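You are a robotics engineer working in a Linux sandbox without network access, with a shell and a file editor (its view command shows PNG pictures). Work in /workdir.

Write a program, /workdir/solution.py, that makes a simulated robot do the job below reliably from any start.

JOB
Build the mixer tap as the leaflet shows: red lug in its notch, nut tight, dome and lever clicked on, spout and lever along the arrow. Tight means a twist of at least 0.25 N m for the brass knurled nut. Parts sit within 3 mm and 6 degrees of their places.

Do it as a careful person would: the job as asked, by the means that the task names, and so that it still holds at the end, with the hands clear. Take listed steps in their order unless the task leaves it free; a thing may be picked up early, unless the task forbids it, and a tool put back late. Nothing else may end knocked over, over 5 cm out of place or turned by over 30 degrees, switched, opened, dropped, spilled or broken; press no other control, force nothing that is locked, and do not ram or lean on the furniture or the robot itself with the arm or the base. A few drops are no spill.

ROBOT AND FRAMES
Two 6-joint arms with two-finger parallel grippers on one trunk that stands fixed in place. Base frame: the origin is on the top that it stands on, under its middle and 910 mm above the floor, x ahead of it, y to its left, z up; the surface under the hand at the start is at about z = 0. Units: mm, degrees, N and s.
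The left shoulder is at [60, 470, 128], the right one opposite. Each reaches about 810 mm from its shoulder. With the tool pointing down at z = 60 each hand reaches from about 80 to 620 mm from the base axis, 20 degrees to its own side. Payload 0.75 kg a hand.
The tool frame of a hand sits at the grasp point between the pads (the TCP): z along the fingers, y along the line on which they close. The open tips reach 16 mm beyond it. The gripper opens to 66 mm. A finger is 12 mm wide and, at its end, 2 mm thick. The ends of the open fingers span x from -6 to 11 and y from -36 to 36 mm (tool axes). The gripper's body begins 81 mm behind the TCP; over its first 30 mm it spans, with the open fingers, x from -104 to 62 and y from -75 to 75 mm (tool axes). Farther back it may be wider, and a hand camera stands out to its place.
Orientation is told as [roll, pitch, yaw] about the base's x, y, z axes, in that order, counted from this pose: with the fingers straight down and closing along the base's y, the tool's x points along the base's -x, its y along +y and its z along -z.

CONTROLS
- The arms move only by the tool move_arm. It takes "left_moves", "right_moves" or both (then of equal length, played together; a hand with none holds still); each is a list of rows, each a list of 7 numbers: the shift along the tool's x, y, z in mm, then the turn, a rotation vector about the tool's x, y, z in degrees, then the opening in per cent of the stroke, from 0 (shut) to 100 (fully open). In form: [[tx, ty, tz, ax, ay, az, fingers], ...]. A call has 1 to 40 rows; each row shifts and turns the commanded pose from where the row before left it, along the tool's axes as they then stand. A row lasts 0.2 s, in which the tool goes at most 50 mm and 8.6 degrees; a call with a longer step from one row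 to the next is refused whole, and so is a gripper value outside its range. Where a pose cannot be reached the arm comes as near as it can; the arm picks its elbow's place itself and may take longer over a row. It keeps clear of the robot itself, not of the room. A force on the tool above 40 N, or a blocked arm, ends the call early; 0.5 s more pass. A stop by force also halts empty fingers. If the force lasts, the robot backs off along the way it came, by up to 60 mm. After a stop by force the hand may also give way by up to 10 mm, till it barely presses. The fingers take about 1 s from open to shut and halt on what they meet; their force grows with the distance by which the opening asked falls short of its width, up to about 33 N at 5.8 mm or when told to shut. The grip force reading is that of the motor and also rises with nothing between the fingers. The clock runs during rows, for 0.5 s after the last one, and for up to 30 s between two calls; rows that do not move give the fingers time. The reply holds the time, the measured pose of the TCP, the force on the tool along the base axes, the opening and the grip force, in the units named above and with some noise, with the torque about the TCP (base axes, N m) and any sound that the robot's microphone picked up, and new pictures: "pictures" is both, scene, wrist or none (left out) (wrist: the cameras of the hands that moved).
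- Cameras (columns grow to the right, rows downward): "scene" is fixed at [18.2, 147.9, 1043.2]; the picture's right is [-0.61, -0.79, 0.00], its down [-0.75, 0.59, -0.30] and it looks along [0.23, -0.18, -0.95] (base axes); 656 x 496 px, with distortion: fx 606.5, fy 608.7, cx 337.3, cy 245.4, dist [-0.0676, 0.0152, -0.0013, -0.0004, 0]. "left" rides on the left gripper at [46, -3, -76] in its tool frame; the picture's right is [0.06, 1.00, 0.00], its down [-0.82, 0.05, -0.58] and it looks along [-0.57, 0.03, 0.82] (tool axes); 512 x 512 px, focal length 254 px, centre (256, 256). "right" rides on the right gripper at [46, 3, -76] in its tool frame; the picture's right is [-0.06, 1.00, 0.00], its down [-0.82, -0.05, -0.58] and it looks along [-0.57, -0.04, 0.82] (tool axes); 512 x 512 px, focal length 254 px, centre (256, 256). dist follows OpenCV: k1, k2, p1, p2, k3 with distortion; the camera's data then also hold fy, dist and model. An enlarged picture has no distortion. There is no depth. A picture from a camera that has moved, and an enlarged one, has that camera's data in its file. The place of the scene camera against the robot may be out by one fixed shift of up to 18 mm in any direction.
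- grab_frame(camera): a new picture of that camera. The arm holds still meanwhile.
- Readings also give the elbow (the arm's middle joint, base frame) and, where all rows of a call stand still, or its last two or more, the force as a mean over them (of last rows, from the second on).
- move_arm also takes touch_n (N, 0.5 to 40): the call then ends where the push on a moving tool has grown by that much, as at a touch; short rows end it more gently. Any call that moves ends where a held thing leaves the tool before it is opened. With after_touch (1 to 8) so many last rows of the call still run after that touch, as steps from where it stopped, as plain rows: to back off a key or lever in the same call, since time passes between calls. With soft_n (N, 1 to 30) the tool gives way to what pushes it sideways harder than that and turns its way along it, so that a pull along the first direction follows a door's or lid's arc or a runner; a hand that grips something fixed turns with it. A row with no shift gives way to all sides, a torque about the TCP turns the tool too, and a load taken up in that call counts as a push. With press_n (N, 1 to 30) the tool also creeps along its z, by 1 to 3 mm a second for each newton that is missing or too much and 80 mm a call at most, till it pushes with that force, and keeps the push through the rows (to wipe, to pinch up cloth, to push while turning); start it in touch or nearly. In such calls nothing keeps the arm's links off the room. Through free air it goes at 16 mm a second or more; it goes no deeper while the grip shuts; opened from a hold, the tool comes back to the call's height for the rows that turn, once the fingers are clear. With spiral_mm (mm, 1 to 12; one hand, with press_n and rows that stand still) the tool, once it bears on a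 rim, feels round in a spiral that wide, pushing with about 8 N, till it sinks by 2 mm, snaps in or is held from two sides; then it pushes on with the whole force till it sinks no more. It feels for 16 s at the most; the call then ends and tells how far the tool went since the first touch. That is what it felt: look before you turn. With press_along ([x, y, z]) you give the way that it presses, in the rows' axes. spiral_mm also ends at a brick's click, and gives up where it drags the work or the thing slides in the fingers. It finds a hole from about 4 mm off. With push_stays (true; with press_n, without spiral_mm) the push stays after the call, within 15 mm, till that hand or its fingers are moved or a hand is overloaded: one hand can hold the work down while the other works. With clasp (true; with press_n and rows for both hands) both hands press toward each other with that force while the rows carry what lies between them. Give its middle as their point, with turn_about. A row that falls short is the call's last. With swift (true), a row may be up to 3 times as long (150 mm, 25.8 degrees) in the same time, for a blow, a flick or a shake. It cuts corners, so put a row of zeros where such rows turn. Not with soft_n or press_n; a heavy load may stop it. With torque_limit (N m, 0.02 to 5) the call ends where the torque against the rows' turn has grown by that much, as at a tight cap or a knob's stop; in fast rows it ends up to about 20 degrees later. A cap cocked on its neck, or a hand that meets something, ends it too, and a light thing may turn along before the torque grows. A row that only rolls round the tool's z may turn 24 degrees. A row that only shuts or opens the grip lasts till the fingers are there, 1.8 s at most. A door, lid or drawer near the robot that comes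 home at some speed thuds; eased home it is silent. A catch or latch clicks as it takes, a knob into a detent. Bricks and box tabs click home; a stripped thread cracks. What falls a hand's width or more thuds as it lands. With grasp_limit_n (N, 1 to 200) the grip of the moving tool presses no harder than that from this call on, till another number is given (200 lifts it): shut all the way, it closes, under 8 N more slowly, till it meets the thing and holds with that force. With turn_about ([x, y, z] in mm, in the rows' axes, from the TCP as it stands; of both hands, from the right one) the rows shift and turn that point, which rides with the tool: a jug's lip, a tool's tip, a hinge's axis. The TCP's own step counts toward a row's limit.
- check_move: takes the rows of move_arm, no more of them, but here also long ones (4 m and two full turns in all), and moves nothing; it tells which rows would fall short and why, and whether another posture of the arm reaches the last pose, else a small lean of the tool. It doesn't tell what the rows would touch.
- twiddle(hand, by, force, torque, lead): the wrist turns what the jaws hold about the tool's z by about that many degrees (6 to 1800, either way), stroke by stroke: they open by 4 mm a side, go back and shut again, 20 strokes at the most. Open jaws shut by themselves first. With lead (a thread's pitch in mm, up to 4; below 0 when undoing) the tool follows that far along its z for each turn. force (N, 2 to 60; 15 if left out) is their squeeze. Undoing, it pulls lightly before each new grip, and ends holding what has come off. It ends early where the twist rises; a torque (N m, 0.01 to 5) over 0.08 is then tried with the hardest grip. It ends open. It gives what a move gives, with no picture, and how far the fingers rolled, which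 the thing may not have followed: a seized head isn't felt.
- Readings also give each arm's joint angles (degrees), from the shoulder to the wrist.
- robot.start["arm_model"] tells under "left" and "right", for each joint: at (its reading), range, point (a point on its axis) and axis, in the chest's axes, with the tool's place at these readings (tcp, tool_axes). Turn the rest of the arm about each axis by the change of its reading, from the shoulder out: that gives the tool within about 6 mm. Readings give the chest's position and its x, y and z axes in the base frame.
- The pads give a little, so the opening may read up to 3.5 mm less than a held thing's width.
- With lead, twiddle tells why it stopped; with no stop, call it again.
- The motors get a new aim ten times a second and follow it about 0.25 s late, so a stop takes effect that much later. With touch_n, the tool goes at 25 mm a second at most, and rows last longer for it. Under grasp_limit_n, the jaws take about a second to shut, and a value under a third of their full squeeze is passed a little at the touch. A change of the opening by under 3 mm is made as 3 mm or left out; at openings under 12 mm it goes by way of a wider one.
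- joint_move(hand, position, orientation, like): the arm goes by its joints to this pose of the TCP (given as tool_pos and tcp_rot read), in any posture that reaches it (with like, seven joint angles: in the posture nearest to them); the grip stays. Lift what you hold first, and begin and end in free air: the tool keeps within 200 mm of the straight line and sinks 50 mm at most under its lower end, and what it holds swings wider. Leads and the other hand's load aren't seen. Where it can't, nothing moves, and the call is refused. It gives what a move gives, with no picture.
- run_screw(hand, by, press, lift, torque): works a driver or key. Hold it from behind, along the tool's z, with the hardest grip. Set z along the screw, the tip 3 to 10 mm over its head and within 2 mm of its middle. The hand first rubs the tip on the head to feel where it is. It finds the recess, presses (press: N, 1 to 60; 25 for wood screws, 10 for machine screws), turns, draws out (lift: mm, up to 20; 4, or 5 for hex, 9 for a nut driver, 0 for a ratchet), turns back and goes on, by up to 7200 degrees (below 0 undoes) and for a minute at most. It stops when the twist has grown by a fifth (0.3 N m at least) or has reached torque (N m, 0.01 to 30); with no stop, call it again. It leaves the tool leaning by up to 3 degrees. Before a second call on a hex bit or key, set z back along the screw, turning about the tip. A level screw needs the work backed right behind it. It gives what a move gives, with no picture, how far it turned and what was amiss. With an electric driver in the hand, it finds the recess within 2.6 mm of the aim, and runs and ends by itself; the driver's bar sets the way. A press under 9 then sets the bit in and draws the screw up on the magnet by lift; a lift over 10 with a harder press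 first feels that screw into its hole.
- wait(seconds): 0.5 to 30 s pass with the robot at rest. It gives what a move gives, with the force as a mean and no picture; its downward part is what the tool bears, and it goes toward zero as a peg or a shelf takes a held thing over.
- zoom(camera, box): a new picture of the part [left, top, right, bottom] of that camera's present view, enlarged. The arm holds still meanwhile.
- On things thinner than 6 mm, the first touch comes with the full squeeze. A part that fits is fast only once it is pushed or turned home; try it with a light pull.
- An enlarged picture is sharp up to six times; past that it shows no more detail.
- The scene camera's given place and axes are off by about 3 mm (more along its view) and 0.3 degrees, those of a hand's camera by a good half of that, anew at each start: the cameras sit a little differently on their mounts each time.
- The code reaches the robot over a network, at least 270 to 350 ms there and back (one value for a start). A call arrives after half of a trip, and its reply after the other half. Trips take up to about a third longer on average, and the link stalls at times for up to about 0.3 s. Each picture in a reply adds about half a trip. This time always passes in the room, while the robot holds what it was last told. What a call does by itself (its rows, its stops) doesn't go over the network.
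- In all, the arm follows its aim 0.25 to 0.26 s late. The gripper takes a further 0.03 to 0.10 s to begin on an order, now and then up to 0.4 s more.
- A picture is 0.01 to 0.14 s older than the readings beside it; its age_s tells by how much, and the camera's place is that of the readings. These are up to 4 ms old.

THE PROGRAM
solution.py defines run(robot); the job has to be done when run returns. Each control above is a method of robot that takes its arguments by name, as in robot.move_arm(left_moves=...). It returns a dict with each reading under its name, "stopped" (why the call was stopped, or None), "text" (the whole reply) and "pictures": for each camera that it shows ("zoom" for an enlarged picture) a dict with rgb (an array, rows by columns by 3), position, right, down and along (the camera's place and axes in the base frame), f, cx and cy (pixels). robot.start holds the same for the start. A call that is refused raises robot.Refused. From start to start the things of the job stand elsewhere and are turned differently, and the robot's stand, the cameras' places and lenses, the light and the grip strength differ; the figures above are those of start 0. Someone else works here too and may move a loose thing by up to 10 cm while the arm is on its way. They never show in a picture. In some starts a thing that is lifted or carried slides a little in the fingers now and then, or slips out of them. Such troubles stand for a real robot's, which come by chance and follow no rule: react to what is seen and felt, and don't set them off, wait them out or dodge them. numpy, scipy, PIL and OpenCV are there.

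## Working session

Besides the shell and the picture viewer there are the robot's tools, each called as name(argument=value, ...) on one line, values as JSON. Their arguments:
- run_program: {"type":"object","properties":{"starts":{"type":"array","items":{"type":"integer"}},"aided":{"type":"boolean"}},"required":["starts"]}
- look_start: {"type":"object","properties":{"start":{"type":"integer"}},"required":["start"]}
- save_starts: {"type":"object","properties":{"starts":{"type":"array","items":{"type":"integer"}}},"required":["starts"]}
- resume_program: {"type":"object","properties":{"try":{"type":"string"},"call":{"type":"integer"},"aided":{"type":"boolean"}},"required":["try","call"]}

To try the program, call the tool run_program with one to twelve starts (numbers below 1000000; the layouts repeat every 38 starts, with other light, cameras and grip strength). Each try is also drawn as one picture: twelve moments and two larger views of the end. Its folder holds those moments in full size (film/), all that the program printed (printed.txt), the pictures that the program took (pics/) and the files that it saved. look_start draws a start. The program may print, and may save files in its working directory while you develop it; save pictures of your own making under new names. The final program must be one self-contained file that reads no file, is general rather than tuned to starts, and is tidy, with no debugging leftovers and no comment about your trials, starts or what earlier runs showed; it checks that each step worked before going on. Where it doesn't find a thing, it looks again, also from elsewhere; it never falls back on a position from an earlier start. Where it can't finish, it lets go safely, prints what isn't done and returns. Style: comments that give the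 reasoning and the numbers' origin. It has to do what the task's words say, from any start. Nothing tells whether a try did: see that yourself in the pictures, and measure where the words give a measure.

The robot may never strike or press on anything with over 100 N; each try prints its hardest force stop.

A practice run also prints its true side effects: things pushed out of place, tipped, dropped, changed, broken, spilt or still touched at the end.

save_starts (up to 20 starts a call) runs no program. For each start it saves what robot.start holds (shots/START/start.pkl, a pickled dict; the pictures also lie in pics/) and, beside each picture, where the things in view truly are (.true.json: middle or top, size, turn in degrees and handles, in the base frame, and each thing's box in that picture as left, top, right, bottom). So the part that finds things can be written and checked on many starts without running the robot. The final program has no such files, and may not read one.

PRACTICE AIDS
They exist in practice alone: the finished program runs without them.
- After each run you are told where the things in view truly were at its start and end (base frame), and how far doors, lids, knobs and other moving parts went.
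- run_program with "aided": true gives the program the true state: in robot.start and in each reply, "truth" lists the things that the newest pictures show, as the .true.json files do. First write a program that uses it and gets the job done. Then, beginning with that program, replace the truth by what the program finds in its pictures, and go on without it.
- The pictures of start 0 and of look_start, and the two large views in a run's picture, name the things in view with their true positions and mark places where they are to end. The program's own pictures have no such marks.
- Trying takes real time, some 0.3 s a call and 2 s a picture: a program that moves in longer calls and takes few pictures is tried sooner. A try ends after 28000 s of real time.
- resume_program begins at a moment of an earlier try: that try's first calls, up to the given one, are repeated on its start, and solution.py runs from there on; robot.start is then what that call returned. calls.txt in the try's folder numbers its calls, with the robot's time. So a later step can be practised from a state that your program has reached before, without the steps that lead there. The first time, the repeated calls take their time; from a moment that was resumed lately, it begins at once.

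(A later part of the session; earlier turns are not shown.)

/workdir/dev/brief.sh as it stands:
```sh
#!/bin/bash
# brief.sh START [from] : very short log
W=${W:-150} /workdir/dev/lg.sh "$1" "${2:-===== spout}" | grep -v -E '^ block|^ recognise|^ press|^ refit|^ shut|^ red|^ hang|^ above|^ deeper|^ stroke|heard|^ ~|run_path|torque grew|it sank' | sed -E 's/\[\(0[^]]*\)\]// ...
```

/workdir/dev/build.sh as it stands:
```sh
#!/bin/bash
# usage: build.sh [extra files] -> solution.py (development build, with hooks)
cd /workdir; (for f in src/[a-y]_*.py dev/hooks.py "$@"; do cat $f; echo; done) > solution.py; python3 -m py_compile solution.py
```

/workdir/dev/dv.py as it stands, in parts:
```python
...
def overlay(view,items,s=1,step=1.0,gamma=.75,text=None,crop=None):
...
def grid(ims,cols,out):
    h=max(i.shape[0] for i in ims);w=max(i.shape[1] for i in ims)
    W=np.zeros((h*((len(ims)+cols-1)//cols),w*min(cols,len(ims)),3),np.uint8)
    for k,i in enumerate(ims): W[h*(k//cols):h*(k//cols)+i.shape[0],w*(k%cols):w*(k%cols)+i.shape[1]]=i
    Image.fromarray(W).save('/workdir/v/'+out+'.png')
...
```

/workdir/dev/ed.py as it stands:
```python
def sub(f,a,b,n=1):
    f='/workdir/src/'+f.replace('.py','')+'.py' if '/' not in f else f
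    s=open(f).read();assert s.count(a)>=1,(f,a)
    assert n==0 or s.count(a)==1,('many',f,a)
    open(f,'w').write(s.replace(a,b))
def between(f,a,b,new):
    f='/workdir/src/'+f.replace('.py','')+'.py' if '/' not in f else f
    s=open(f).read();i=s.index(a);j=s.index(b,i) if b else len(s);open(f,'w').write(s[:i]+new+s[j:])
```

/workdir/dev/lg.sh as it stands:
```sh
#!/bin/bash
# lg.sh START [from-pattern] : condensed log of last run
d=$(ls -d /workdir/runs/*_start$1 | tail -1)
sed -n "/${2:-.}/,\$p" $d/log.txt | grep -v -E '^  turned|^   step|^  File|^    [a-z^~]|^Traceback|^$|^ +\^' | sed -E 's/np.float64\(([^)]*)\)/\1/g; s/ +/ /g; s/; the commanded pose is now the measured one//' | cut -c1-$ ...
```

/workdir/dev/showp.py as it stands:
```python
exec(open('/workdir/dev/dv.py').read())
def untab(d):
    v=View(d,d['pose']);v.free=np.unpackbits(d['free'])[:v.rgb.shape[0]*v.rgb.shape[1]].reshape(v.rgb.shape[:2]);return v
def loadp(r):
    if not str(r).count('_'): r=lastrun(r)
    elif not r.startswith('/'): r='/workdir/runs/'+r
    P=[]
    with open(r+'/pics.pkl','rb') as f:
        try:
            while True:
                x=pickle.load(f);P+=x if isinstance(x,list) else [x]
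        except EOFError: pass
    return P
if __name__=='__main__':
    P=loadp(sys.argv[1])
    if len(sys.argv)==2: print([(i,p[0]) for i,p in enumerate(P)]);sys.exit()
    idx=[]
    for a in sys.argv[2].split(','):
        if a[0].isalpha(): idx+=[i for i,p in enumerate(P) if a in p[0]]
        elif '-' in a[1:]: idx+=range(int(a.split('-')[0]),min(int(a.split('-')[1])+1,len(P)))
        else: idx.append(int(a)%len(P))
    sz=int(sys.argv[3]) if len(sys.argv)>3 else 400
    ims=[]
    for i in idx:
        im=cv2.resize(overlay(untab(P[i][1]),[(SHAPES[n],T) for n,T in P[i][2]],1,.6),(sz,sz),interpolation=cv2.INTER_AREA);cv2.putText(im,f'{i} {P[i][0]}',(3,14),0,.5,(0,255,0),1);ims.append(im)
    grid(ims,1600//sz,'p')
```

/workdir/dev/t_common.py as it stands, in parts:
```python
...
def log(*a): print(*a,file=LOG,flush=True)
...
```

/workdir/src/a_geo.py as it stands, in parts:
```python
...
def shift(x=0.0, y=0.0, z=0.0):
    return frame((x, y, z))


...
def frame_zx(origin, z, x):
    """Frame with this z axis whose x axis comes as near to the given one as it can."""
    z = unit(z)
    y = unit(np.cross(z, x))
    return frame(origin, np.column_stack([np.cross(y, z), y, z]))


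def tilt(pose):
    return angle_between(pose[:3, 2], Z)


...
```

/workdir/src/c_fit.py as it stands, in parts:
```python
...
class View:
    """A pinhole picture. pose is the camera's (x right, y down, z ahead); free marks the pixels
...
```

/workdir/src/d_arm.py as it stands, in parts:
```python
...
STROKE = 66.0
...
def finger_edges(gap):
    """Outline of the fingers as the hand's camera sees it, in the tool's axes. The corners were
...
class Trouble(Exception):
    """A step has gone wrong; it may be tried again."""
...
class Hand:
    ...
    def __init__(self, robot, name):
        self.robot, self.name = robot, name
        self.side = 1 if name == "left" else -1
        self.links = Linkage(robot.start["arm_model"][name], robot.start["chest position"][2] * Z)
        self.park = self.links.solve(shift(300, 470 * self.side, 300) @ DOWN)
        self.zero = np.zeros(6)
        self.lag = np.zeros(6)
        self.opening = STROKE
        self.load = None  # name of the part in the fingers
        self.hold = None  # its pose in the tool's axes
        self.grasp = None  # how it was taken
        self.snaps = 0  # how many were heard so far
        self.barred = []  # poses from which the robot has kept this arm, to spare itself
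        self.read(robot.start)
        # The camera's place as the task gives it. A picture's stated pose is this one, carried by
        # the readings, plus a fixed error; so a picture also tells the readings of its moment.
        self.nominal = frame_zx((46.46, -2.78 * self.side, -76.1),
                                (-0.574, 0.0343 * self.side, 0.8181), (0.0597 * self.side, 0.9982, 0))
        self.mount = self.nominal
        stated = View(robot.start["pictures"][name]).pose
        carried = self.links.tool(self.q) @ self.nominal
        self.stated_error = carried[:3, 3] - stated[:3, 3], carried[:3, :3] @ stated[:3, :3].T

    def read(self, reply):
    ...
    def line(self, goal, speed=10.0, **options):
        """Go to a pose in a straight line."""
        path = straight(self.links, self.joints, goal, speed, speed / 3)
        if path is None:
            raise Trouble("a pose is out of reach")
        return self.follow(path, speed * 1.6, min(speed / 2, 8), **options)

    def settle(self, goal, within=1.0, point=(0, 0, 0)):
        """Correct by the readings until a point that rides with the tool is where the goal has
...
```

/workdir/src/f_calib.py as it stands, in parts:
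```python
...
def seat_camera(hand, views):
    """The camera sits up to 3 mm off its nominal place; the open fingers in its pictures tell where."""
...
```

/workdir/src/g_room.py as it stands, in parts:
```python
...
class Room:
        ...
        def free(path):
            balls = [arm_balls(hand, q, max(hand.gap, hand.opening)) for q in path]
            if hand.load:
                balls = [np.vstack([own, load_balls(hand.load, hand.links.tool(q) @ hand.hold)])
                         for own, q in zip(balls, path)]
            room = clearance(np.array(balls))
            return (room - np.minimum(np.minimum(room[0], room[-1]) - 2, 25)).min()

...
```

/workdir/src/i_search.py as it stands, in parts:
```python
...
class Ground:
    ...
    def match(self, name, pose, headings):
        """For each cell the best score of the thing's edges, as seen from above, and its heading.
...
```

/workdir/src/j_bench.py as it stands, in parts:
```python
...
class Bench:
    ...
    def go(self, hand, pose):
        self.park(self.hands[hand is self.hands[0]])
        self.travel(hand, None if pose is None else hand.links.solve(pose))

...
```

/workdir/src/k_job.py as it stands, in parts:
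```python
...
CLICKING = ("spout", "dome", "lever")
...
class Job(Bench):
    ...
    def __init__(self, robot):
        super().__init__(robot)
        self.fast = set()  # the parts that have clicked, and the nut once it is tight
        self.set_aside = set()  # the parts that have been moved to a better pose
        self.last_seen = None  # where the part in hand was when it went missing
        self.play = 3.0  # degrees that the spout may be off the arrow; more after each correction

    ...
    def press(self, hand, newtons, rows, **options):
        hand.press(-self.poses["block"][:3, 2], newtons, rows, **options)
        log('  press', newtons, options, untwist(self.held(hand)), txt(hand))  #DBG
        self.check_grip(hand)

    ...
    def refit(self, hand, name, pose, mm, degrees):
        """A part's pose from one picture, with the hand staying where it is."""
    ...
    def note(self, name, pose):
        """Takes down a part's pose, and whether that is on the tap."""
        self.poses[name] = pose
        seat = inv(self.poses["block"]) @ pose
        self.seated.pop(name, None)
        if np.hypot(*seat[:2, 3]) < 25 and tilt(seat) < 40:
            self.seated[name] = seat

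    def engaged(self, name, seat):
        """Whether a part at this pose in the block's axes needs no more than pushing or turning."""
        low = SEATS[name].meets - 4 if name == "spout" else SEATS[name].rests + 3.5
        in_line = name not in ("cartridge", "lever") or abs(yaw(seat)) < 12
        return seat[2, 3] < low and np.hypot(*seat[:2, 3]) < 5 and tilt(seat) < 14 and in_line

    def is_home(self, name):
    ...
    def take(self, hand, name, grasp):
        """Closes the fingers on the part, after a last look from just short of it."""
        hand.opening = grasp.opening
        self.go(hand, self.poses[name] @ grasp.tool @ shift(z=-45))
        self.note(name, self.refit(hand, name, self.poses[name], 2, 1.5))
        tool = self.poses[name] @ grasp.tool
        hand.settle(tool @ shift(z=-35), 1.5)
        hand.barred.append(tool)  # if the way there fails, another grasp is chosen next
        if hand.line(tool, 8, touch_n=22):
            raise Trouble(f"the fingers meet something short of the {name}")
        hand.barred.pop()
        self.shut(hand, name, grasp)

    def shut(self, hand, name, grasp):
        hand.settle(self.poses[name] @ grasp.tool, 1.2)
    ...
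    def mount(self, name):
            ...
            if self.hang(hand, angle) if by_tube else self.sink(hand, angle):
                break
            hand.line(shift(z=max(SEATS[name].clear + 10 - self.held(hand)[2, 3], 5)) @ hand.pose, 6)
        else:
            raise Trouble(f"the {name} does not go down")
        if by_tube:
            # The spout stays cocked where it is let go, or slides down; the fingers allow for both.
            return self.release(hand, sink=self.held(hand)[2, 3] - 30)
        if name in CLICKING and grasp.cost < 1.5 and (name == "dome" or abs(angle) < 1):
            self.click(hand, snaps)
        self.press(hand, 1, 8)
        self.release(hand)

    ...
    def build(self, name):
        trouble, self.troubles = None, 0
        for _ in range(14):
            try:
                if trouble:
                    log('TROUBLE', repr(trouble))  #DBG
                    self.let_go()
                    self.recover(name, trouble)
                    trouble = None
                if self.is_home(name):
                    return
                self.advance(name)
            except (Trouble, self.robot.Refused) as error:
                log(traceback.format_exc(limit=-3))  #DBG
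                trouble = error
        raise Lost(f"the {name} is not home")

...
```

```bash
cd /workdir; python3 dev/showp.py 53 | tr -d "'" | cut -c1-900
```

```text
[(0, insp spout), (1, insp spout), (2, insp nut), (3, insp nut), (4, insp dome), (5, insp dome), (6, insp cartridge), (7, insp cartridge), (8, insp lever), (9, insp lever), (10, refit spout), (11, refit spout), (12, refit spout), (13, block), (14, refit spout), (15, block), (16, refit spout), (17, refit spout), (18, refit spout), (19, block), (20, block), (21, check spout), (22, check spout), (23, refit spout), (24, block), (25, block), (26, check spout), (27, check spout), (28, refit cartridge), (29, refit cartridge), (30, refit cartridge), (31, block), (32, block), (33, block), (34, check cartridge), (35, check cartridge), (36, refit nut), (37, refit nut), (38, insp nut), (39, insp nut), (40, refit nut), (41, refit nut), (42, refit nut), (43, block), (44, block), (45, block), (46, check nut), (47, check nut), (48, refit nut), (49, refit nut), (50, refit nut), (51, refit nut), (52, refi
```

```bash
cd /workdir; cat > /tmp/e.py <<'EOF'
exec(open('/workdir/dev/ed.py').read())
between('k_job','''        hand.opening = grasp.opening
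        self.go(hand, self.poses[name] @ grasp.tool @ shift(z=-45))''','''        self.shut(hand, name, grasp)

    def shut''','''        hand.opening = grasp.opening
        tool = self.poses[name] @ grasp.tool
        try:
            self.go(hand, tool @ shift(z=-45))
            self.note(name, self.refit(hand, name, self.poses[name], 2, 1.5))
            hand.settle(self.poses[name] @ grasp.tool @ shift(z=-35), 1.5)
            if hand.line(self.poses[name] @ grasp.tool, 8, touch_n=22):
                raise Trouble(f"the fingers meet something short of the {name}")
        except Trouble as trouble:
            hand.barred += [tool] * (not isinstance(trouble, Missing))  # another grasp is chosen next
            raise
''')
sub('k_job','''        return seat[2, 3] < low and np.hypot(*seat[:2, 3]) < 5 and tilt(seat) < 14 and in_line
''','''        # A nut that hangs on the cartridge's collar is cocked by 6 degrees or more.
        level = tilt(seat) < (3 + self.tries / 2 if name == "nut" else 14)
        return seat[2, 3] < low and np.hypot(*seat[:2, 3]) < 5 and level and in_line
''')
sub('k_job','''        if name in CLICKING and grasp.cost < 1.5''','''        if name == "nut":  # its flange may bear on the cartridge's collar, 2 mm short of the thread
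            self.press(hand, 6, 5, spiral_mm=2)
        if name in CLICKING and grasp.cost < 1.5''')
sub('k_job','''        trouble, self.troubles = None, 0
        for _ in range(14):
''','''        trouble, self.troubles = None, 0
        for hand in self.hands:
            hand.barred.clear()
        for self.tries in range(14):
''')
sub('k_job','''        self.last_seen = None  # where''','''        self.tries = 0  # steps spent on the present part
        self.last_seen = None  # where''')
sub('d_arm','''# poses from which the robot has kept this arm, to spare itself''','''# poses that this arm has failed to get to''')
EOF
python3 /tmp/e.py; dev/build.sh; for s in 46 47 49 51 52 53; do echo == $s; dev/brief.sh $s | grep -E 'TROUBLE|!!|aside|inspect|=====' | sed '/pose is out/d' | cut -c1-110 | tr '\n' ';' | sed 's/===== //g'; echo; done; grep -h -E '^ stroke -' runs/026*/log.txt | awk '{print $3}' | tr '\n' ' '
```

```text
== 46
spout 218.9 209.6;cartridge 369.6 309.5;nut 432.9 309.5; !! t=484.0 gap=46.2 F=[-0.2 -0.6 7. ] T=[ 0.01 -0.14 0.01] None ['the left tool went since the first touch: [;dome 914.0 309.5;lever 972.7 309.5;
== 47
spout 202.4 123.6;cartridge 328.7 282.5;nut 396.4 282.5;dome 693.4 282.5;lever 775.6 282.5;
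== 49
spout 207.3 129.1;cartridge 218.3 332.0;nut 401.1 455.9;dome 516.3 727.3;lever 794.8 804.8;
== 51
spout 207.6 131.8;cartridge 216.3 286.2;nut 338.4 293.3;dome 652.6 293.3;lever 705.1 293.3;
== 52
spout 270.1 228.3;TROUBLE Missing('spout');inspect spout 0.51 0.58 1256 mid [256. 73. 81.] tilt 90 yaw 99;TROUBLE Missing('block');inspect spout 0.47 0.55 1107 mid [260. 73. 81.] tilt 90 yaw 97;cartridge 641.2 369.5;TROUBLE Missing('cartridge');inspect cartridge 0.04 0.05 488 mid [186. 234. 40.] tilt 22 yaw -64;inspect cartridge 0.2 0.2 418 mid [370. 323. 78.] tilt 113 yaw 96;inspect cartridge 0.61 0.67 794 mid [256. 170. 38.] tilt 1 yaw -90;nut 752.1 369.5;
== 53
spout 208.7 131.6;cartridge 340.9 285.2;nut 395.4 285.2; !! t=412.4 gap=0.0 F=[-1.5 1.8 -1. ] T=[-0.1 -0.07 0.02] stopped in row 6 (left hand): the held thing left th;TROUBLE Trouble('stopped in row 6 (left hand): the held thing left the tool');inspect nut 0.7 0.7 1000 mid [305. 155. 20.] tilt 0 yaw -90;dome 789.8 285.2;lever 845.5 285.2;
299 598 900 1200 1499 1798 2098 122 298 597 897 1196 1275 299 599 897 1096 299 598 898 1197 1313 299 598 896 1195 1495 1602 
```

run_program(starts=[52,53,54,55,56,57])

```text
start 52: the program ran to its end; ended at 1380 s after 623 calls; force stops 0; side effects: none; picture: runs/027_start52/film.png
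truly, at the start (base frame, mm): tap body block middle [290.0, 28.0, 84.0], turned -180.0 degrees; tap cartridge middle [174.0, 222.0, 42.0], turned -89.0 degrees; swivel spout middle [325.0, -190.0, 30.0], turned 119.0 degrees; brass knurled nut middle [335.0, 261.0, 23.0], turned -65.0 degrees; chrome dome cover middle [153.0, 359.0, 32.0], turned -68.0 degrees; tap lever middle [451.0, 281.0, 28.0], turned -16.0 degrees; tap parts board middle [293.0, 12.0, 40.0], turned -91.0 degrees
truly, at the end (base frame, mm): tap body block middle [291.0, 27.0, 84.0], turned -180.0 degrees; tap cartridge middle [174.0, 222.0, 42.0], turned -89.0 degrees; swivel spout middle [274.0, 48.0, 86.0], turned 146.0 degrees; brass knurled nut middle [335.0, 261.0, 23.0], turned -65.0 degrees; chrome dome cover middle [153.0, 359.0, 32.0], turned -68.0 degrees; tap lever middle [452.0, 281.0, 28.0], turned -16.0 degrees
Stopped: the spout is not home. Not done: spout, cartridge, nut, dome, lever.

start 53: the program ran to its end; ended at 802 s after 298 calls; force stops 0; side effects: none; picture: runs/027_start53/film.png
truly, at the start (base frame, mm): tap body block middle [248.0, -47.0, 84.0], turned -94.0 degrees; tap cartridge middle [163.0, 149.0, 42.0], turned -100.0 degrees; swivel spout middle [248.0, -325.0, 27.0], turned -103.0 degrees; brass knurled nut middle [288.0, 210.0, 23.0], turned 16.0 degrees; chrome dome cover middle [139.0, 230.0, 33.0], turned 15.0 degrees; tap lever middle [323.0, 306.0, 13.0], turned -11.0 degrees; tap parts board middle [288.0, -49.0, 40.0], turned -94.0 degrees; tap leaflet middle [606.0, 4.0, 133.0], turned -87.0 degrees
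truly, at the end (base frame, mm): tap body block middle [249.0, -48.0, 84.0], turned -94.0 degrees; tap cartridge middle [252.0, 12.0, 164.0], turned -94.0 degrees; swivel spout middle [247.0, -74.0, 133.0], turned -94.0 degrees; brass knurled nut middle [254.0, 12.0, 161.0], turned -175.0 degrees; chrome dome cover middle [254.0, 12.0, 157.0], turned 53.0 degrees; tap lever middle [251.0, -26.0, 205.0], turned -94.0 degrees
The tap is built.

start 54: the program ran to its end; ended at 1088 s after 401 calls; force stops 0; side effects: none; picture: runs/027_start54/film.png
truly, at the start (base frame, mm): tap body block middle [198.0, 45.0, 84.0], turned 173.0 degrees; tap cartridge middle [258.0, -106.0, 42.0], turned -14.0 degrees; swivel spout middle [273.0, -266.0, 25.0], turned 96.0 degrees; brass knurled nut middle [170.0, 261.0, 23.0], turned 16.0 degrees; chrome dome cover middle [242.0, 205.0, 36.0], turned -88.0 degrees; tap lever middle [336.0, 307.0, 28.0], turned -120.0 degrees; tap parts board middle [245.0, 10.0, 40.0], turned -88.0 degrees; tap leaflet middle [564.0, 26.0, 133.0], turned -95.0 degrees
truly, at the end (base frame, mm): tap body block middle [204.0, 40.0, 84.0], turned 172.0 degrees; swivel spout middle [179.0, 46.0, 133.0], turned 170.0 degrees; brass knurled nut middle [263.0, 31.0, 161.0], turned 81.0 degrees; chrome dome cover middle [263.0, 31.0, 157.0], turned -94.0 degrees; tap lever middle [226.0, 37.0, 205.0], turned 171.0 degrees
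The tap is built.

start 55: the program ran to its end; ended at 935 s after 357 calls; force stops 0; side effects: none; picture: runs/027_start55/film.png
truly, at the start (base frame, mm): tap body block middle [244.0, -17.0, 84.0], turned -90.0 degrees; tap cartridge middle [148.0, 270.0, 42.0], turned -156.0 degrees; swivel spout middle [177.0, -191.0, 29.0], turned 178.0 degrees; brass knurled nut middle [255.0, 282.0, 23.0], turned -89.0 degrees; chrome dome cover middle [315.0, 163.0, 36.0], turned -60.0 degrees; tap lever middle [376.0, 284.0, 28.0], turned 19.0 degrees; tap parts board middle [284.0, -17.0, 40.0], turned -90.0 degrees; tap leaflet middle [563.0, -12.0, 133.0], turned -90.0 degrees
truly, at the end (base frame, mm): tap body block middle [250.0, -25.0, 84.0], turned -92.0 degrees; swivel spout middle [248.0, -50.0, 133.0], turned -93.0 degrees; brass knurled nut middle [252.0, 35.0, 161.0], turned -47.0 degrees; chrome dome cover middle [252.0, 35.0, 157.0], turned -78.0 degrees; tap lever middle [251.0, -3.0, 205.0], turned -92.0 degrees
The tap is built.

start 56: the program ran to its end; ended at 848 s after 314 calls; force stops 0; side effects: none; picture: runs/027_start56/film.png
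truly, at the start (base frame, mm): tap body block middle [208.0, -57.0, 84.0], turned -139.0 degrees; tap cartridge middle [143.0, 357.0, 33.0], turned 178.0 degrees; swivel spout middle [260.0, -262.0, 30.0], turned 88.0 degrees; brass knurled nut middle [265.0, 335.0, 20.0], turned 74.0 degrees; chrome dome cover middle [296.0, 171.0, 36.0], turned -97.0 degrees; tap lever middle [427.0, 308.0, 15.0], turned -28.0 degrees; tap parts board middle [266.0, -22.0, 40.0], turned -97.0 degrees; tap leaflet middle [599.0, -57.0, 133.0], turned -92.0 degrees
truly, at the end (base frame, mm): tap body block middle [209.0, -57.0, 84.0], turned -139.0 degrees; tap cartridge middle [253.0, -17.0, 164.0], turned -139.0 degrees; swivel spout middle [189.0, -73.0, 133.0], turned -140.0 degrees; brass knurled nut middle [254.0, -18.0, 161.0], turned -81.0 degrees; chrome dome cover middle [254.0, -18.0, 157.0], turned -103.0 degrees; tap lever middle [226.0, -44.0, 205.0], turned -139.0 degrees
The tap is built.

start 57: the program ran to its end; ended at 3114 s after 1163 calls; force stops 0; side effects: none; picture: runs/027_start57/film.png
truly, at the start (base frame, mm): tap body block middle [209.0, 8.0, 84.0], turned 99.0 degrees; tap cartridge middle [167.0, 293.0, 42.0], turned -89.0 degrees; swivel spout middle [301.0, -172.0, 67.0], turned 1.0 degrees; brass knurled nut middle [206.0, 375.0, 21.0], turned 10.0 degrees; chrome dome cover middle [210.0, 206.0, 36.0], turned -9.0 degrees; tap lever middle [440.0, 337.0, 28.0], turned -32.0 degrees; tap parts board middle [293.0, 28.0, 40.0], turned -89.0 degrees; tap leaflet middle [592.0, -66.0, 133.0], turned -80.0 degrees
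truly, at the end (base frame, mm): tap body block middle [210.0, 10.0, 84.0], turned 100.0 degrees; tap cartridge middle [222.0, -50.0, 164.0], turned 99.0 degrees; swivel spout middle [207.0, 35.0, 133.0], turned 99.0 degrees; brass knurled nut middle [220.0, -49.0, 161.0], turned 149.0 degrees; chrome dome cover middle [220.0, -49.0, 157.0], turned 20.0 degrees; tap lever middle [440.0, 338.0, 28.0], turned -32.0 degrees
Stopped: the dome is not home. Not done: dome, lever.
```

```bash
cd /workdir; W=170 dev/lg.sh 52 '===== spout' | grep -v -E '^ block|^ recog|run_path|^ ~' | head -60
```

```text
===== spout 309.6 282.9
choose spout 7.87 ('right', 19.4, 'lean', 86, 'way', 0)
 refit spout 0.61 373 3 [ -1.52 -4.44 -11.24 0.05 0.74 1.27]
 shut spout t=336.5 gap=17.6 F=[1.7 2. 0.1] T=[-0.08 0.06 -0.07]
 refit spout 0.32 89 3 [ 0.79 0.33 -2.79 1.22 -0.35 1.02]
 refit spout 0.37 76 3 [ 0.06 4.52 0.4 -0.66 0.84 0.77]
 above [ 0.07 -0.31 95.85 -0.13 0.11 0. ] t=355.6 gap=17.2 F=[-0.3 0.2 -1. ] T=[-0.08 -0.01 -0.04]
 refit spout 0.44 95 1 [-2.66 -1.37 2.51 -1.56 2.09 0.78]
 hang 86 [-1.22 -2.78 91.35 -1.76 2.73 1.27] t=365.6 gap=17.6 F=[-2. 0.8 14.3] T=[-0.03 -0.93 0.05]
 refit spout 0.39 87 1 [ 1.87 -4.31 -0.69 -2.39 -0.71 0.48]
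 above [-0.44 0.41 95.86 -0.15 -0.14 -0.05] t=380.9 gap=17.2 F=[-2. -2.5 -2.4] T=[-0.02 -0.07 0.01]
 refit spout 0.46 108 3 [-2.86 -4.07 4.87 -1.58 3.13 2.59]
 hang 86 [-0.18 -5.28 92.42 -2.19 2.43 2.43] t=391.2 gap=18.3 F=[-0.2 3.2 10.8] T=[-0.11 -0.9 0.11]
 refit spout 0.5 84 3 [ 2.31 -6.96 -2.49 -2.74 -1.72 2.19]
 above [-0.16 0.64 94.99 0.26 0.11 -0.05] t=407.9 gap=17.2 F=[ 0.1 -2.3 -2.4] T=[-0.06 -0.08 -0.01]
 refit spout 0.57 119 1 [-3.96 -1.55 3.46 -0.35 2.84 0.22]
 hang 86 [-0.59 -4.54 90.88 -0.8 2.93 0.79] t=418.4 gap=19.1 F=[-2.7 1.9 15.9] T=[-0.2 -0.91 0.08]
TROUBLE Trouble('the spout does not go down')
inspect spout 0.17 0.32 1131 mid [ 338. -186. 27.] tilt 87 yaw 115
inspect spout 0.35 0.49 1199 mid [ 342. -185. 25.] tilt 89 yaw 111
choose spout 7.83 ('right', 19.4, 'lean', 86, 'way', 0)
 refit spout 0.65 369 3 [ -3.66 -4.96 -12.51 0.34 0.43 1.91]
 shut spout t=504.7 gap=17.9 F=[-0.4 -0.6 -0.5] T=[-0.02 -0.05 0. ]
 refit spout 0.45 91 1 [ 0.94 0.72 -1.55 -0.23 0.3 0.15]
 refit spout 0.38 89 1 [-1.21 -0.45 -0.11 -0.64 1.3 -0.41]
 above [-0.2 0.06 93.94 0.21 0.17 0.03] t=525.9 gap=17.6 F=[ 2. 3.8 -4.6] T=[ 0.05 -0.05 0.06]
 refit spout 0.39 87 3 [-1.33 -0.82 0.52 -4.8 1.15 -2.88]
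 hang 86 [-0.48 -1.98 88.2 -5.21 0.95 -2.89] t=536.2 gap=17.6 F=[-1.3 3.1 6.6] T=[ 0.03 -0.48 0.02]
 refit spout 0.16 185 3 [ 5.01 4.68 -5.82 1.51 -8.31 -3.5 ]
TROUBLE Missing('spout')
 !! t=551.2 gap=33.9 F=[ 1.6 3.3 -0.4] T=[-0.02 0.03 -0.08] None ['heard: thud']
check spout 0.14 [(0.13, 657), (0.19, 183), (0.07, 43)] [ 1.22 -0.17 104. -2.37 -3.45 -46.07]
inspect spout 0.45 0.58 1258 mid [299. 45. 86.] tilt 89 yaw 144
choose spout 6.23 ('left', 19.4, 'lean', 61, 'way', 3.3)
 refit spout 0.5 297 1 [ 4.34 -0.73 -1.7 -0.46 -1.21 0.6 ]
 shut spout t=620.4 gap=20.3 F=[-1.6 2.4 0.1] T=[-0.1 -0.15 0.12]
 refit spout 0.52 133 1 [-1.36 1.85 0.22 -0.1 1.23 -0.28]
 refit spout 0.64 123 1 [ 1.25 2.51 0.69 3.66 0.27 -0.29]
 refit spout 0.6 125 1 [ 0.43 0.56 0.26 0.26 -0.08 -0.49]
TROUBLE Missing('block')
spot block 0.5 [ 364.92 35.64 66. -0. -0. -177. ]
inspect spout 0.44 0.61 912 mid [302. 43. 82.] tilt 90 yaw 143
choose spout 6.75 ('left', 19.4, 'lean', 61, 'way', 3.3)
 refit spout 0.46 292 1 [ 3.85 -0.02 -1.48 -0.89 -0.7 1.39]
 shut spout t=699.6 gap=20.3 F=[-2.3 3.8 1.2] T=[ 0.07 0.14 -0.09]
 !! t=701.8 gap=0.0 F=[ 0. -0.9 -2.2] T=[-0.06 -0.08 0.1 ] stopped in row 6 (left hand): the held thing left the tool []
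TROUBLE Trouble('stopped in row 6 (left hand): the held thing left the tool')
inspect spout 0.47 0.6 1146 mid [297. 44. 86.] tilt 89 yaw 143
choose spout 6.2 ('left', 19.4, 'lean', 61, 'way', 3.3)
 refit spout 0.45 316 1 [ 5.36 0.5 -1.88 -0.42 -1.02 -0.57]
 shut spout t=729.4 gap=20.3 F=[-2.5 3.4 0.1] T=[-0.15 -0.08 0.1 ]
 !! t=731.7 gap=0.0 F=[ 0.2 -0.7 -1.9] T=[-0.05 -0.05 0.02] stopped in row 6 (left hand): the held thing left the tool []
TROUBLE Trouble('stopped in row 6 (left hand): the held thing left the tool')
inspect spout 0.5 0.62 1119 mid [291. 44. 83.] tilt 90 yaw 143
choose spout 6.51 ('left', 19.4, 'lean', 73, 'way', 3.5)
 refit spout 0.6 381 1 [ 4.16 0.18 -1.94 -1.18 -0.3 1.54]
 shut spout t=755.2 gap=20.3 F=[-2. 3.7 -0. ] T=[-0.09 0.04 0. ]
 refit spout 0.58 105 1 [ 0.65 1.16 -0.41 0.35 -0.28 0.59]
 !! t=760.0 gap=0.0 F=[ 1.5 -2.2 -0.6] T=[-0.05 -0.01 0. ] stopped in row 6 (left hand): the held thing left the tool ['heard: thud']
TROUBLE Trouble('stopped in row 6 (left hand): the held thing left the tool')
```

```bash
cd /workdir; W=150 dev/brief.sh 57 | head -50; grep -h -E '^ stroke -' runs/027*/log.txt | awk '{print $3}' | tr '\n' ' '; grep -A12 '===== nut' runs/026_start46/log.txt | cut -c1-150;
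```

```text
===== spout 203.6 127.7
choose spout 0.68 ('right', 54.4, 'lean', 0, 'way', 0)
check spout 0.58  [ 0.15 0.14 8.23 0.19 -0.36 -0.45]
===== cartridge 212.0 282.1
choose cartridge 1.04 ('left', 35.2, 'lean', 10, 'way', 0)
check cartridge 0.58  [-0.65 0.33 64.49 -0.02 0.09 -0.23]
===== nut 361.6 288.8
choose nut 1.2 ('left', 48.7, 'lean', 16, 'way', 0)
TROUBLE Missing('nut')
inspect nut 0.05 0.05 720 mid [205. 371. 27.] tilt 142 yaw -72
inspect nut 0.81 0.81 982 mid [234. 473. 12.] tilt 0 yaw -90
choose nut 2.62 ('left', 48.7, 'lean', 20, 'way', 0)
 !! t=484.3 gap=46.3 F=[0.7 0.9 7. ] T=[ 0.16 0.02 -0.1 ] None ['the left tool went since the first touch: [0.1, -0.2, -1.1]']
check nut 0.7  [ -0.06 0.07 85.11 0.06 0.05 -44.87]
stroke nut -300 353.2 ('right', 'lean', 0.0, 'arc', -300)
check nut 0.66  [ -0.07 -0.16 80.3 -0.2 0.49 169.8 ]
===== dome 507.2 708.2
choose dome 1.55 ('left', 55.2, 'lean', 20, 'way', 0)
check dome 0.1  [ -5.45 3.58 44.18 -4.85 0.13 -165.69]
inspect dome 0.09 0.09 471 mid [ 188. -246. 37.] tilt 105 yaw -161
inspect dome 0.25 0.25 437 mid [ 414. -180. 19.] tilt 91 yaw -90
inspect dome 0.22 0.22 528 mid [ 387. -179. 102.] tilt 93 yaw -180
inspect dome 0.29 0.31 439 mid [ 33. -15. 93.] tilt 96 yaw -1
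inspect dome 0.29 0.29 520 mid [ 412. -172. 39.] tilt 68 yaw -7
inspect dome 0.06 0.06 448 mid [200. 466. 28.] tilt 95 yaw -94
inspect dome 0.1 0.1 537 mid [182. 360. 90.] tilt 37 yaw -91
inspect dome 0.07 0.07 395 mid [ 171. -410. 86.] tilt 83 yaw -179
inspect dome 0.33 0.33 400 mid [ 406. -182. 29.] tilt 77 yaw -4
choose dome 3.38 ('right', 55.2, 'lean', 35, 'way', 0)
TROUBLE Missing('dome')
inspect dome 0.33 0.33 532 mid [ 408. -176. 19.] tilt 91 yaw 2
inspect dome 0.42 0.42 401 mid [ 409. -175. 11.] tilt 86 yaw 91
choose dome 8.58 ('right', 55.2, 'lean', 55, 'way', 0)
TROUBLE Missing('dome')
inspect dome 0.35 0.35 520 mid [ 409. -178. 12.] tilt 93 yaw 91
inspect dome 0.4 0.41 521 mid [ 355. -294. 90.] tilt 85 yaw 2
choose dome 3.27 ('right', 55.2, 'lean', 32, 'way', 0)
TROUBLE Missing('dome')
inspect dome 0.23 0.23 429 mid [ 364. -290. 87.] tilt 86 yaw 2
inspect dome 0.26 0.26 562 mid [ 405. -173. 27.] tilt 105 yaw -1
inspect dome 0.32 0.32 570 mid [ 272. -363. 91.] tilt 106 yaw 175
inspect dome 0.24 0.24 480 mid [ 265. -346. 27.] tilt 108 yaw -174
inspect dome 0.22 0.22 483 mid [ 210. -346. 26.] tilt 106 yaw -180
inspect dome 0.22 0.22 457 mid [ 413. -168. 32.] tilt 107 yaw 0
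inspect dome 0.07 0.07 314 mid [197. 462. 29.] tilt 91 yaw -91
inspect dome 0.1 0.1 558 mid [ 396. -287. 96.] tilt 96 yaw -86
inspect dome 0.21 0.21 432 mid [167. 337. 24.] tilt 75 yaw -97
inspect dome 0.29 0.29 520 mid [ 412. -172. 33.] tilt 99 yaw -1
inspect dome 0.35 0.35 543 mid [ 177. -151. 22.] tilt 118 yaw -173
choose dome 11.65 ('right', 55.2, 'lean', 65, 'way', 0)
299 599 899 1197 1280 300 600 898 1197 1319 299 599 899 1093 300 599 897 1078 299 599 899 1088 ===== nut 432.9 309.5
choose nut  1.2 ('left', 48.7, 'lean', 0, 'way', 0)
 refit nut 0.72 492 1 [ 0.33  0.13 -0.47 -0.01  0.06 -0.  ]
 shut nut t=444.9 gap=46.9 F=[ 0.7 -1.   3.5] T=[ 0.12 -0.02  0.  ]
 refit nut 0.7 397 1 [ 0.12 -0.71  0.23  0.12 -0.62  0.  ]
 refit nut 0.72 395 1 [ 0.43 -0.03 -0.34  0.04  0.21 -0.  ]
 block 0.4 887 1 top moved [ 0.37 -0.08 -1.27] [-0.42  0.21  0.3 ]
 above [  0.06  -0.51  95.4    0.06   0.15 -89.96] t=463.6 gap=46.9 F=[-1.8  3.4 -2.4] T=[-0.09  0.01 -0.02]
  press 5 {} [  0.86  -1.72  91.46  -0.09  -0.39 -90.04] t=466.9 gap=46.8 F=[ 1.6 -4.1  5.5] T=[ 0.13  0.06 -0.04]
    !! t=484.0 gap=46.2 F=[-0.2 -0.6  7. ] T=[ 0.01 -0.14  0.01] None ['the left tool went since the first touch: [-1.4, 3.6, -3.8]']
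  press 6 {'spiral_mm': np.int64(3)} [ -0.28   1.37  87.42  -1.35  -2.32 -92.22] t=484.0 gap=46.2 F=[-0.2 -0.6  7. ] T=[ 0.01 -0.14  0.01]
  press 7 {} [ -0.29   1.27  87.42  -1.35  -2.31 -92.32] t=485.8 gap=46.2 F=[-4.3  6.8  8. ] T=[ 0.17 -0.04  0.01]
  press 1 {} [ -0.31   1.26  87.54  -1.19  -2.01 -92.39] t=488.2 gap=46.2 F=[-3.2  4.3  3.2] T=[ 0.03 -0.01  0.  ]
```

```bash
cd /workdir; W=170 dev/lg.sh 57 '===== dome' | head -24; python3 - <<'EOF'
import sys;sys.argv=['x']
exec(open('/workdir/dev/showp.py').read().split("if __name__")[0])
P=loadp('57');print([(i,p[0]) for i,p in enumerate(P) if 'dome' in p[0]][:9])
EOF
```

```text
===== dome 507.2 708.2
choose dome 1.55 ('left', 55.2, 'lean', 20, 'way', 0)
 refit dome 0.84 269 1 [-1.83 0.25 -0.42 0.25 0.09 0. ]
 shut dome t=727.9 gap=53.9 F=[ 0.8 -1. -0.3] T=[ 0.04 0.11 -0.03]
 refit dome 0.84 318 1 [-0.38 0.07 0.92 -0.01 0.1 -0. ]
 refit dome 0.74 320 1 [ 0. 0.08 -0.02 -0.06 0.14 -0. ]
 block 0.59 729 1 top moved [ 0.74 -0.32 -1.06] [-0.02 -0.04 0.08]
 above [ -1.77 -0.16 113.39 -0.68 0.05 -165.19] t=752.4 gap=53.9 F=[-1.6 3. -1.9] T=[ 0.03 -0.01 0.05]
 press 5 {} [ -0.82 0.48 105.82 -1.1 -0.03 -164.8 ] t=758.2 gap=53.9 F=[ 2. -5.1 5.5] T=[0.01 0.05 0. ]
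 press 5 {} [ -0.83 0.68 65.2 -1.76 0.25 -165.04] t=762.4 gap=53.9 F=[ 0.7 -1.8 2.5] T=[-0.01 0.02 0.02]
 press 10 {} [ -1.07 0.67 64.92 -2.31 0.47 -164.91] t=764.4 gap=53.9 F=[0.1 1.1 9.8] T=[ 0.13 0.1 -0.02]
 press 14 {} [ -1.48 0.77 64.74 -3.06 0.66 -164.85] t=766.4 gap=53.9 F=[-0.2 3. 13.2] T=[ 0.2 0.18 -0.04]
 press 18 {} [ -2.39 1.07 63.78 -3.96 0.64 -165.01] t=768.4 gap=53.9 F=[-1.1 5.8 16.5] T=[ 0.16 0.17 -0.04]
 press 22 {} [ -4.23 2.36 57.94 -5.1 0.79 -165.09] t=770.4 gap=53.5 F=[-1.4 4.8 18.2] T=[ 0.16 0.19 -0.06]
 !! t=772.4 gap=53.2 F=[-1.3 2.8 19.1] T=[ 0.13 0.12 -0.08] None ['heard: snap']
 press 26 {} [ -6.66 3.72 43.82 -6.2 0.78 -165.26] t=772.4 gap=53.2 F=[-1.3 2.8 19.1] T=[ 0.13 0.12 -0.08]
 press 1 {} [ -5.81 3.65 43.61 -4.19 0.35 -165.71] t=775.0 gap=53.1 F=[-0.3 -4.1 5.7] T=[-0.29 -0.15 0.02]
 block 0.44 1997 1 top moved [-0.75 0.14 0.47] [-0.06 -0.04 -0.33]
check dome 0.1 [(0.1, 85)] [ -5.45 3.58 44.18 -4.85 0.13 -165.69]
 recognise dome [(0.14, 104), (0.13, 104), (0.13, 153), (0.12, 75), (0.1, 32), (0.1, 23), (0.1, 75), (0.09, 27), (0.09, 104)]
inspect dome 0.09 0.09 471 mid [ 188. -246. 37.] tilt 105 yaw -161
 recognise dome [(0.25, 90), (0.25, 90), (0.25, 90), (0.25, 90), (0.25, 68), (0.23, 89), (0.23, 89), (0.23, 88), (0.22, 57)]
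inspect dome 0.25 0.25 437 mid [ 414. -180. 19.] tilt 91 yaw -90
 recognise dome [(0.22, 93), (0.22, 93), (0.22, 93), (0.2, 86), (0.17, 65), (0.16, 90), (0.16, 90), (0.16, 91), (0.15, 91)]
[(4, 'insp dome'), (5, 'insp dome'), (47, 'refit dome'), (48, 'refit dome'), (49, 'refit dome'), (53, 'check dome'), (54, 'check dome'), (55, 'insp dome'), (56, 'insp dome')]
```

```bash
cd /workdir; cat > dev/clicks.py <<'EOF'
import glob,re,sys
rows={}
for d in sorted(glob.glob('/workdir/runs/'+sys.argv[1]+'*')):
    try: L=open(d+'/log.txt').read().split('\n')
    except: continue
    part=None;cur=None
    for l in L:
        if l.startswith('====='): part=l.split()[1]
        m=re.match(r'  (press (\d+) \{\}|deeper) \[([^]]*)\].*F=\[([^]]*)\]',l)
        if m and (m[2] is None or int(m[2])>=10):
            z=float(m[3].split()[2]);F=float(m[4].split()[2])
            if m[2]=='10': cur=[d.split('/')[-1].replace('start',''),z];rows.setdefault(part,[]).append(cur)
            if cur: cur.append('%.0f:%.0f'%(F,cur[1]-z))
for p,R in rows.items():
    print(p)
    for r in R: print(' ',r[0],*r[4:] or r[-1:])
EOF
python3 dev/clicks.py '02[3-7]' | tr '\n' '|' | sed 's/|  */|/g' | fold -w 4000
```

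```text
spout|023_10 18:0 22:0 26:1|023_25 15:0 19:0 23:1|023_32 18:0 22:1 25:4 29:5|023_33 18:0 23:0 26:1|023_5 15:0 19:-0 23:-0 26:2 28:3|023_7 18:0 22:0 24:3 30:5|024_1 17:-0 21:1|024_3 15:0 19:0 24:0 27:1|024_4 18:1|024_6 18:0 23:0 27:2|026_46 15:0 19:0 24:0 28:1 29:1 26:3 30:3 29:4|026_47 18:0 22:1|026_49 18:0 22:1 24:5 31:7|026_51 15:0 18:0 23:0 27:1 27:1 29:3|026_52 14:2|026_53 15:0 18:0 23:0 26:4|027_53 15:1 18:1 22:4|027_54 18:0 22:0 25:3|027_55 18:0 22:1 24:3 29:8|027_56 18:0 22:1 25:5|027_57 16:0 19:1 22:3|dome|023_10 17:1 22:4|023_32 17:1|023_33 18:2|023_5 17:1|023_7 17:1|024_3 18:1|026_46 17:0 22:1|026_47 17:0 22:1|026_49 16:0 21:1|026_51 13:1|026_53 17:0 20:6|027_53 17:1|027_54 17:0 20:5|027_55 17:1|027_56 17:1|027_57 16:1 18:7 19:21|lever|023_32 16:1|023_33 15:2|023_5 16:1|024_3 16:1|026_46 16:4|026_47 16:1 20:2|026_49 15:-0 20:0 26:1|026_51 17:0 21:1 25:2|026_53 16:0 21:0 25:1|027_53 16:0 21:1|027_54 16:0 22:1|027_55 9:0|027_56 15:0 21:1 26:2|
```

```bash
cd /workdir; W=200 dev/lg.sh 52 | sed '/===== spout/q' | grep -E 'seat|calib|spot|inspect spout| block'; sed -n '/===== spout/,/TROUBLE/p' runs/026_start52/log.txt | grep -E 'choose|refit|hang|block|shut' | cut -c1-120; python3 dev/showp.py 52 0,1,10-19 400
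```

```text
spot block 0.53 [ 344.92 33.14 66. -0. -0. -177. ]
left seat [ 0.13 1.2 -2.14 0.03 0.27 0.06] 0.68
 block 0.5 [ 2.71 5.59 5.32 0.93 -1.92 -1.97]
 block 0.45 [ 2.4 5.28 0.46 1.02 -2.81 -1.62]
 block 0.38 [ 2.71 2.12 -0.81 0.73 -1.57 -1.49]
 block 0.42 [ 3.6 3.42 2.47 0.71 -2.13 -2.03]
spot block 0.43 [359.92 36.86 66. 0. 0. 177. ]
right seat [-2.01 3.27 -3.59 -0.08 0.09 0.66] 0.42
 block 0.38 [-0.62 -3.77 -1.4 -3.12 1.62 0.4 ]
 block 0.44 [ 0.92 -5.05 -2.08 -1.15 0.48 0.07]
 block 0.46 [ 2.44 -3.48 -4.44 -0.22 0.75 -0.62]
 block 0.49 [ 3.65 -4.02 -5.86 0.02 0.86 -0.81]
calibrated [368. 36.65 63.56 -1.89 -1.07 178.69] [2. 0.67 1.69 1.92 3.71 1.31 1.13 2.41] [-0.82 0.25 0.89 -2.63 -1.55 -4.2 ] [-1.56 0.26 -0.56 0.78 0.52 -3.58]
inspect spout 0.39 0.5 1194 mid [ 339. -188. 25.] tilt 88 yaw 118
choose spout  8.76 ('right', 19.4, 'lean', 86, 'way', 0)
 refit spout 0.61 362 3 [ -1.52  -4.   -11.12   0.44   0.76   3.05]
 shut spout t=293.2 gap=17.9 F=[-0.1 -0.2  3.8] T=[ 0.04  0.04 -0.1 ]
 refit spout 0.37 88 3 [ 0.34 -0.11 -3.26  0.94 -0.47  0.1 ]
 refit spout 0.4 90 3 [-2.74 -0.53  0.18 -1.09  1.87 -1.36]
 block 0.48 60 6 top moved [-0.94  8.93 -0.29] [ 0.13 -0.03 -0.07]
 refit spout 0.39 91 1 [-0.27  0.02 -0.11 -0.13  0.05  0.05]
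 block 0.58 44 1 top moved [ 0.16  0.69 -0.33] [-0.05 -0.1  -0.13]
 refit spout 0.39 95 1 [-1.79  0.27  1.02  0.28  1.26  0.25]
 hang 86 [-2.14 -0.57 89.    0.34  2.18  0.37] t=325.3 gap=17.9 F=[-2.4 -1.5  4.4] T=[ 0.07 -0.42 -0.01]
 refit spout 0.1 138 3 [-2.13 -1.13  4.99 -1.05  0.12  0.26]
  File "solution.py", line 1813, in hang
    self.refit_hold(hand)
  File "solution.py", line 1565, in refit_hold
    pose = self.refit(hand, hand.load, hand.pose @ hand.hold, 2, 3)
  File "solution.py", line 1560, in refit
```

View /workdir/v/p.png

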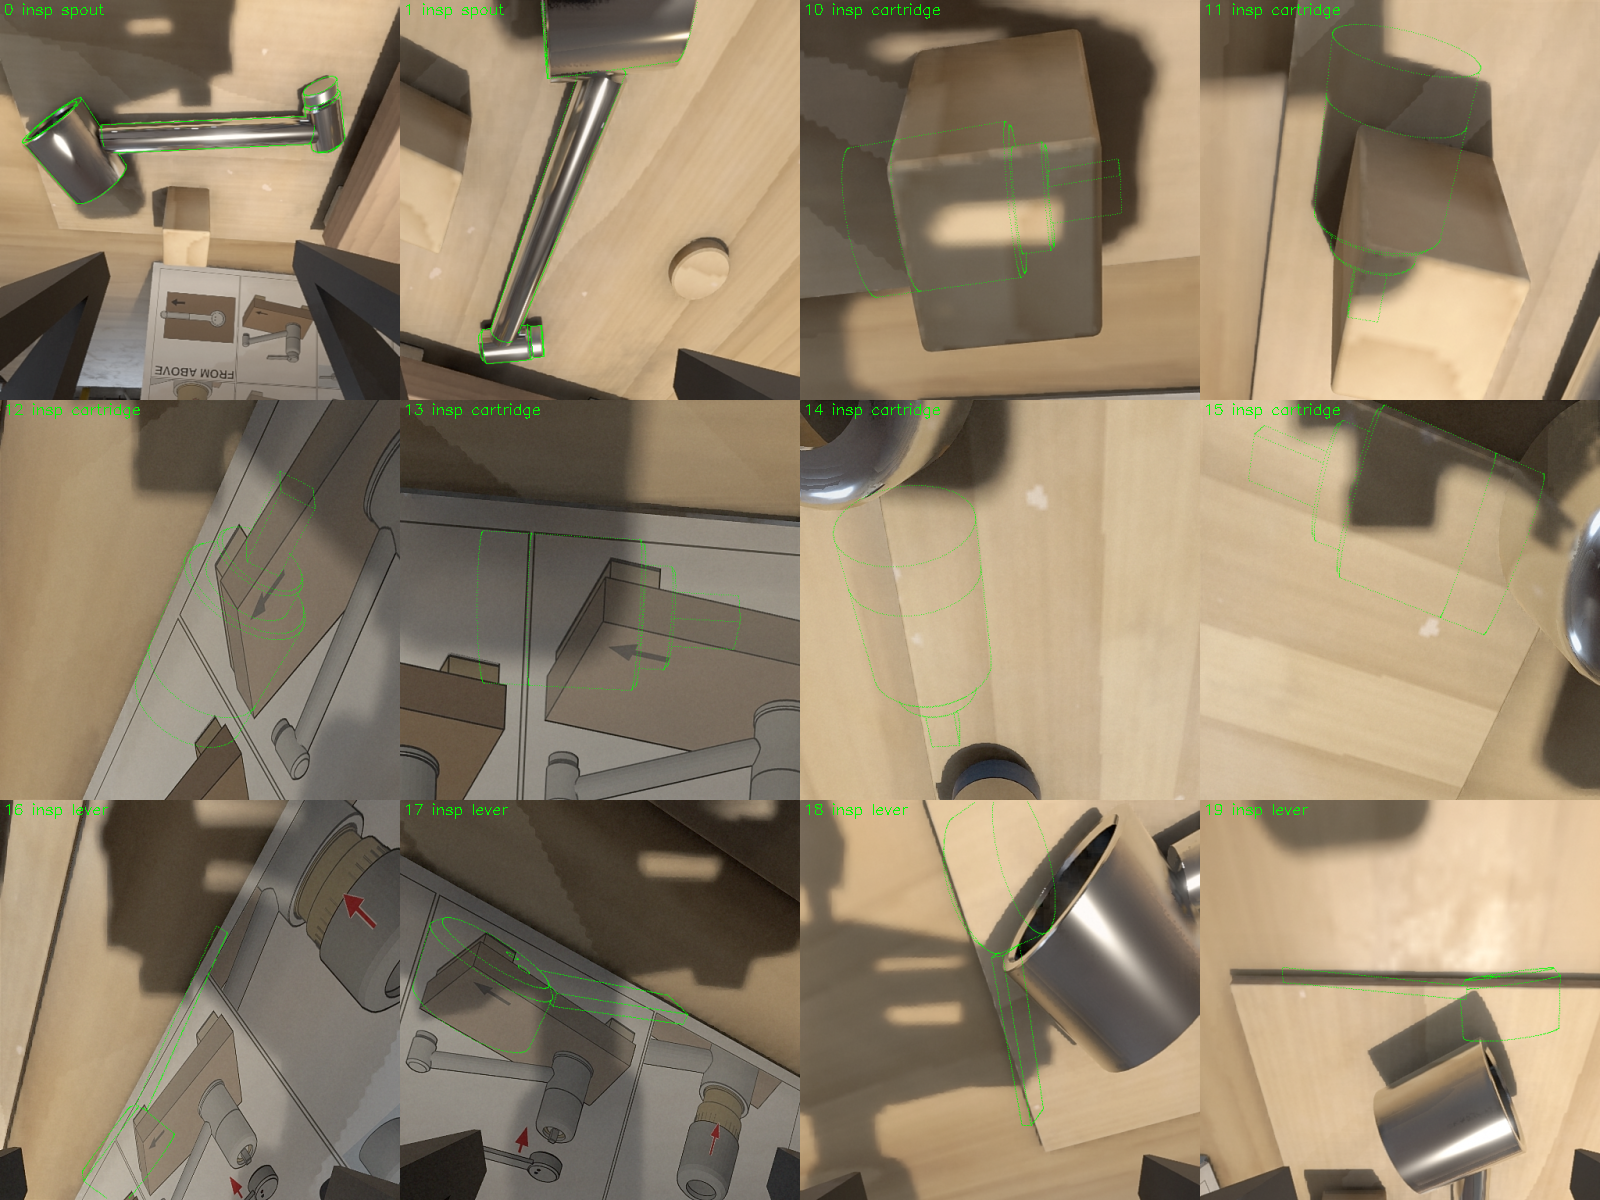

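```bash
cd /workdir; grep -h seat runs/02[3-7]*/log.txt | awk '{print $NF, $0}' | sort -n | cut -d' ' -f2- | sed -E 's/ +/ /g' | head -8; grep -h seat runs/02[3-7]*/log.txt | wc -l; cat > dev/seat.py <<'EOF'
exec(open('/workdir/dev/dv.py').read())
def log(*a): print(*a)
def untab(d):
    v=View(d,d['pose']);v.free=np.unpackbits(d['free'])[:v.rgb.shape[0]*v.rgb.shape[1]].reshape(v.rgb.shape[:2]);return v
class H: pass
def hand_of(name):
    h=H();h.name=name;h.side=1 if name=='left' else -1
    h.nominal=frame_zx((46.46, -2.78 * h.side, -76.1),(-0.574, 0.0343 * h.side, 0.8181), (0.0597 * h.side, 0.9982, 0));return h
if __name__=='__main__':
    D,B,_=pickle.load(open(f'/workdir/runs/{sys.argv[1]}/survey2.pkl','rb'));h=hand_of(sys.argv[2])
    V=[untab(d) for d in D if d['hand']==h.name][-4:];seat_camera(h,V);ims=[]
    for v in V:
        v.pose=h.mount;v.free[:]=1;ims.append(overlay(v,[(finger_edges(STROKE),np.eye(4))],1.5,1.5,.6)[330:])
    grid(ims,2,'p')
EOF
python3 dev/seat.py 027_start52 right
```

```text
right seat [-1.98 3.24 -3.45 -0.07 0.09 0.59] 0.41
right seat [-1.99 3.26 -3.52 -0.08 0.09 0.63] 0.42
right seat [-2.01 3.27 -3.59 -0.08 0.09 0.66] 0.42
right seat [-2.24 -1.46 1.84 -0.1 0.2 -0.1 ] 0.54
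left seat [-0.66 -0.36 -0.52 -0.05 0.29 0.19] 0.61
left seat [-0.79 0.59 0.18 0.06 0.21 0.07] 0.61
left seat [-0.79 0.6 0.18 0.06 0.21 0.07] 0.61
left seat [ 0.8 0.46 0.31 0.01 0.3 -0.01] 0.62
60
right seat [-2.01  3.27 -3.59 -0.08  0.09  0.66] 0.42
```

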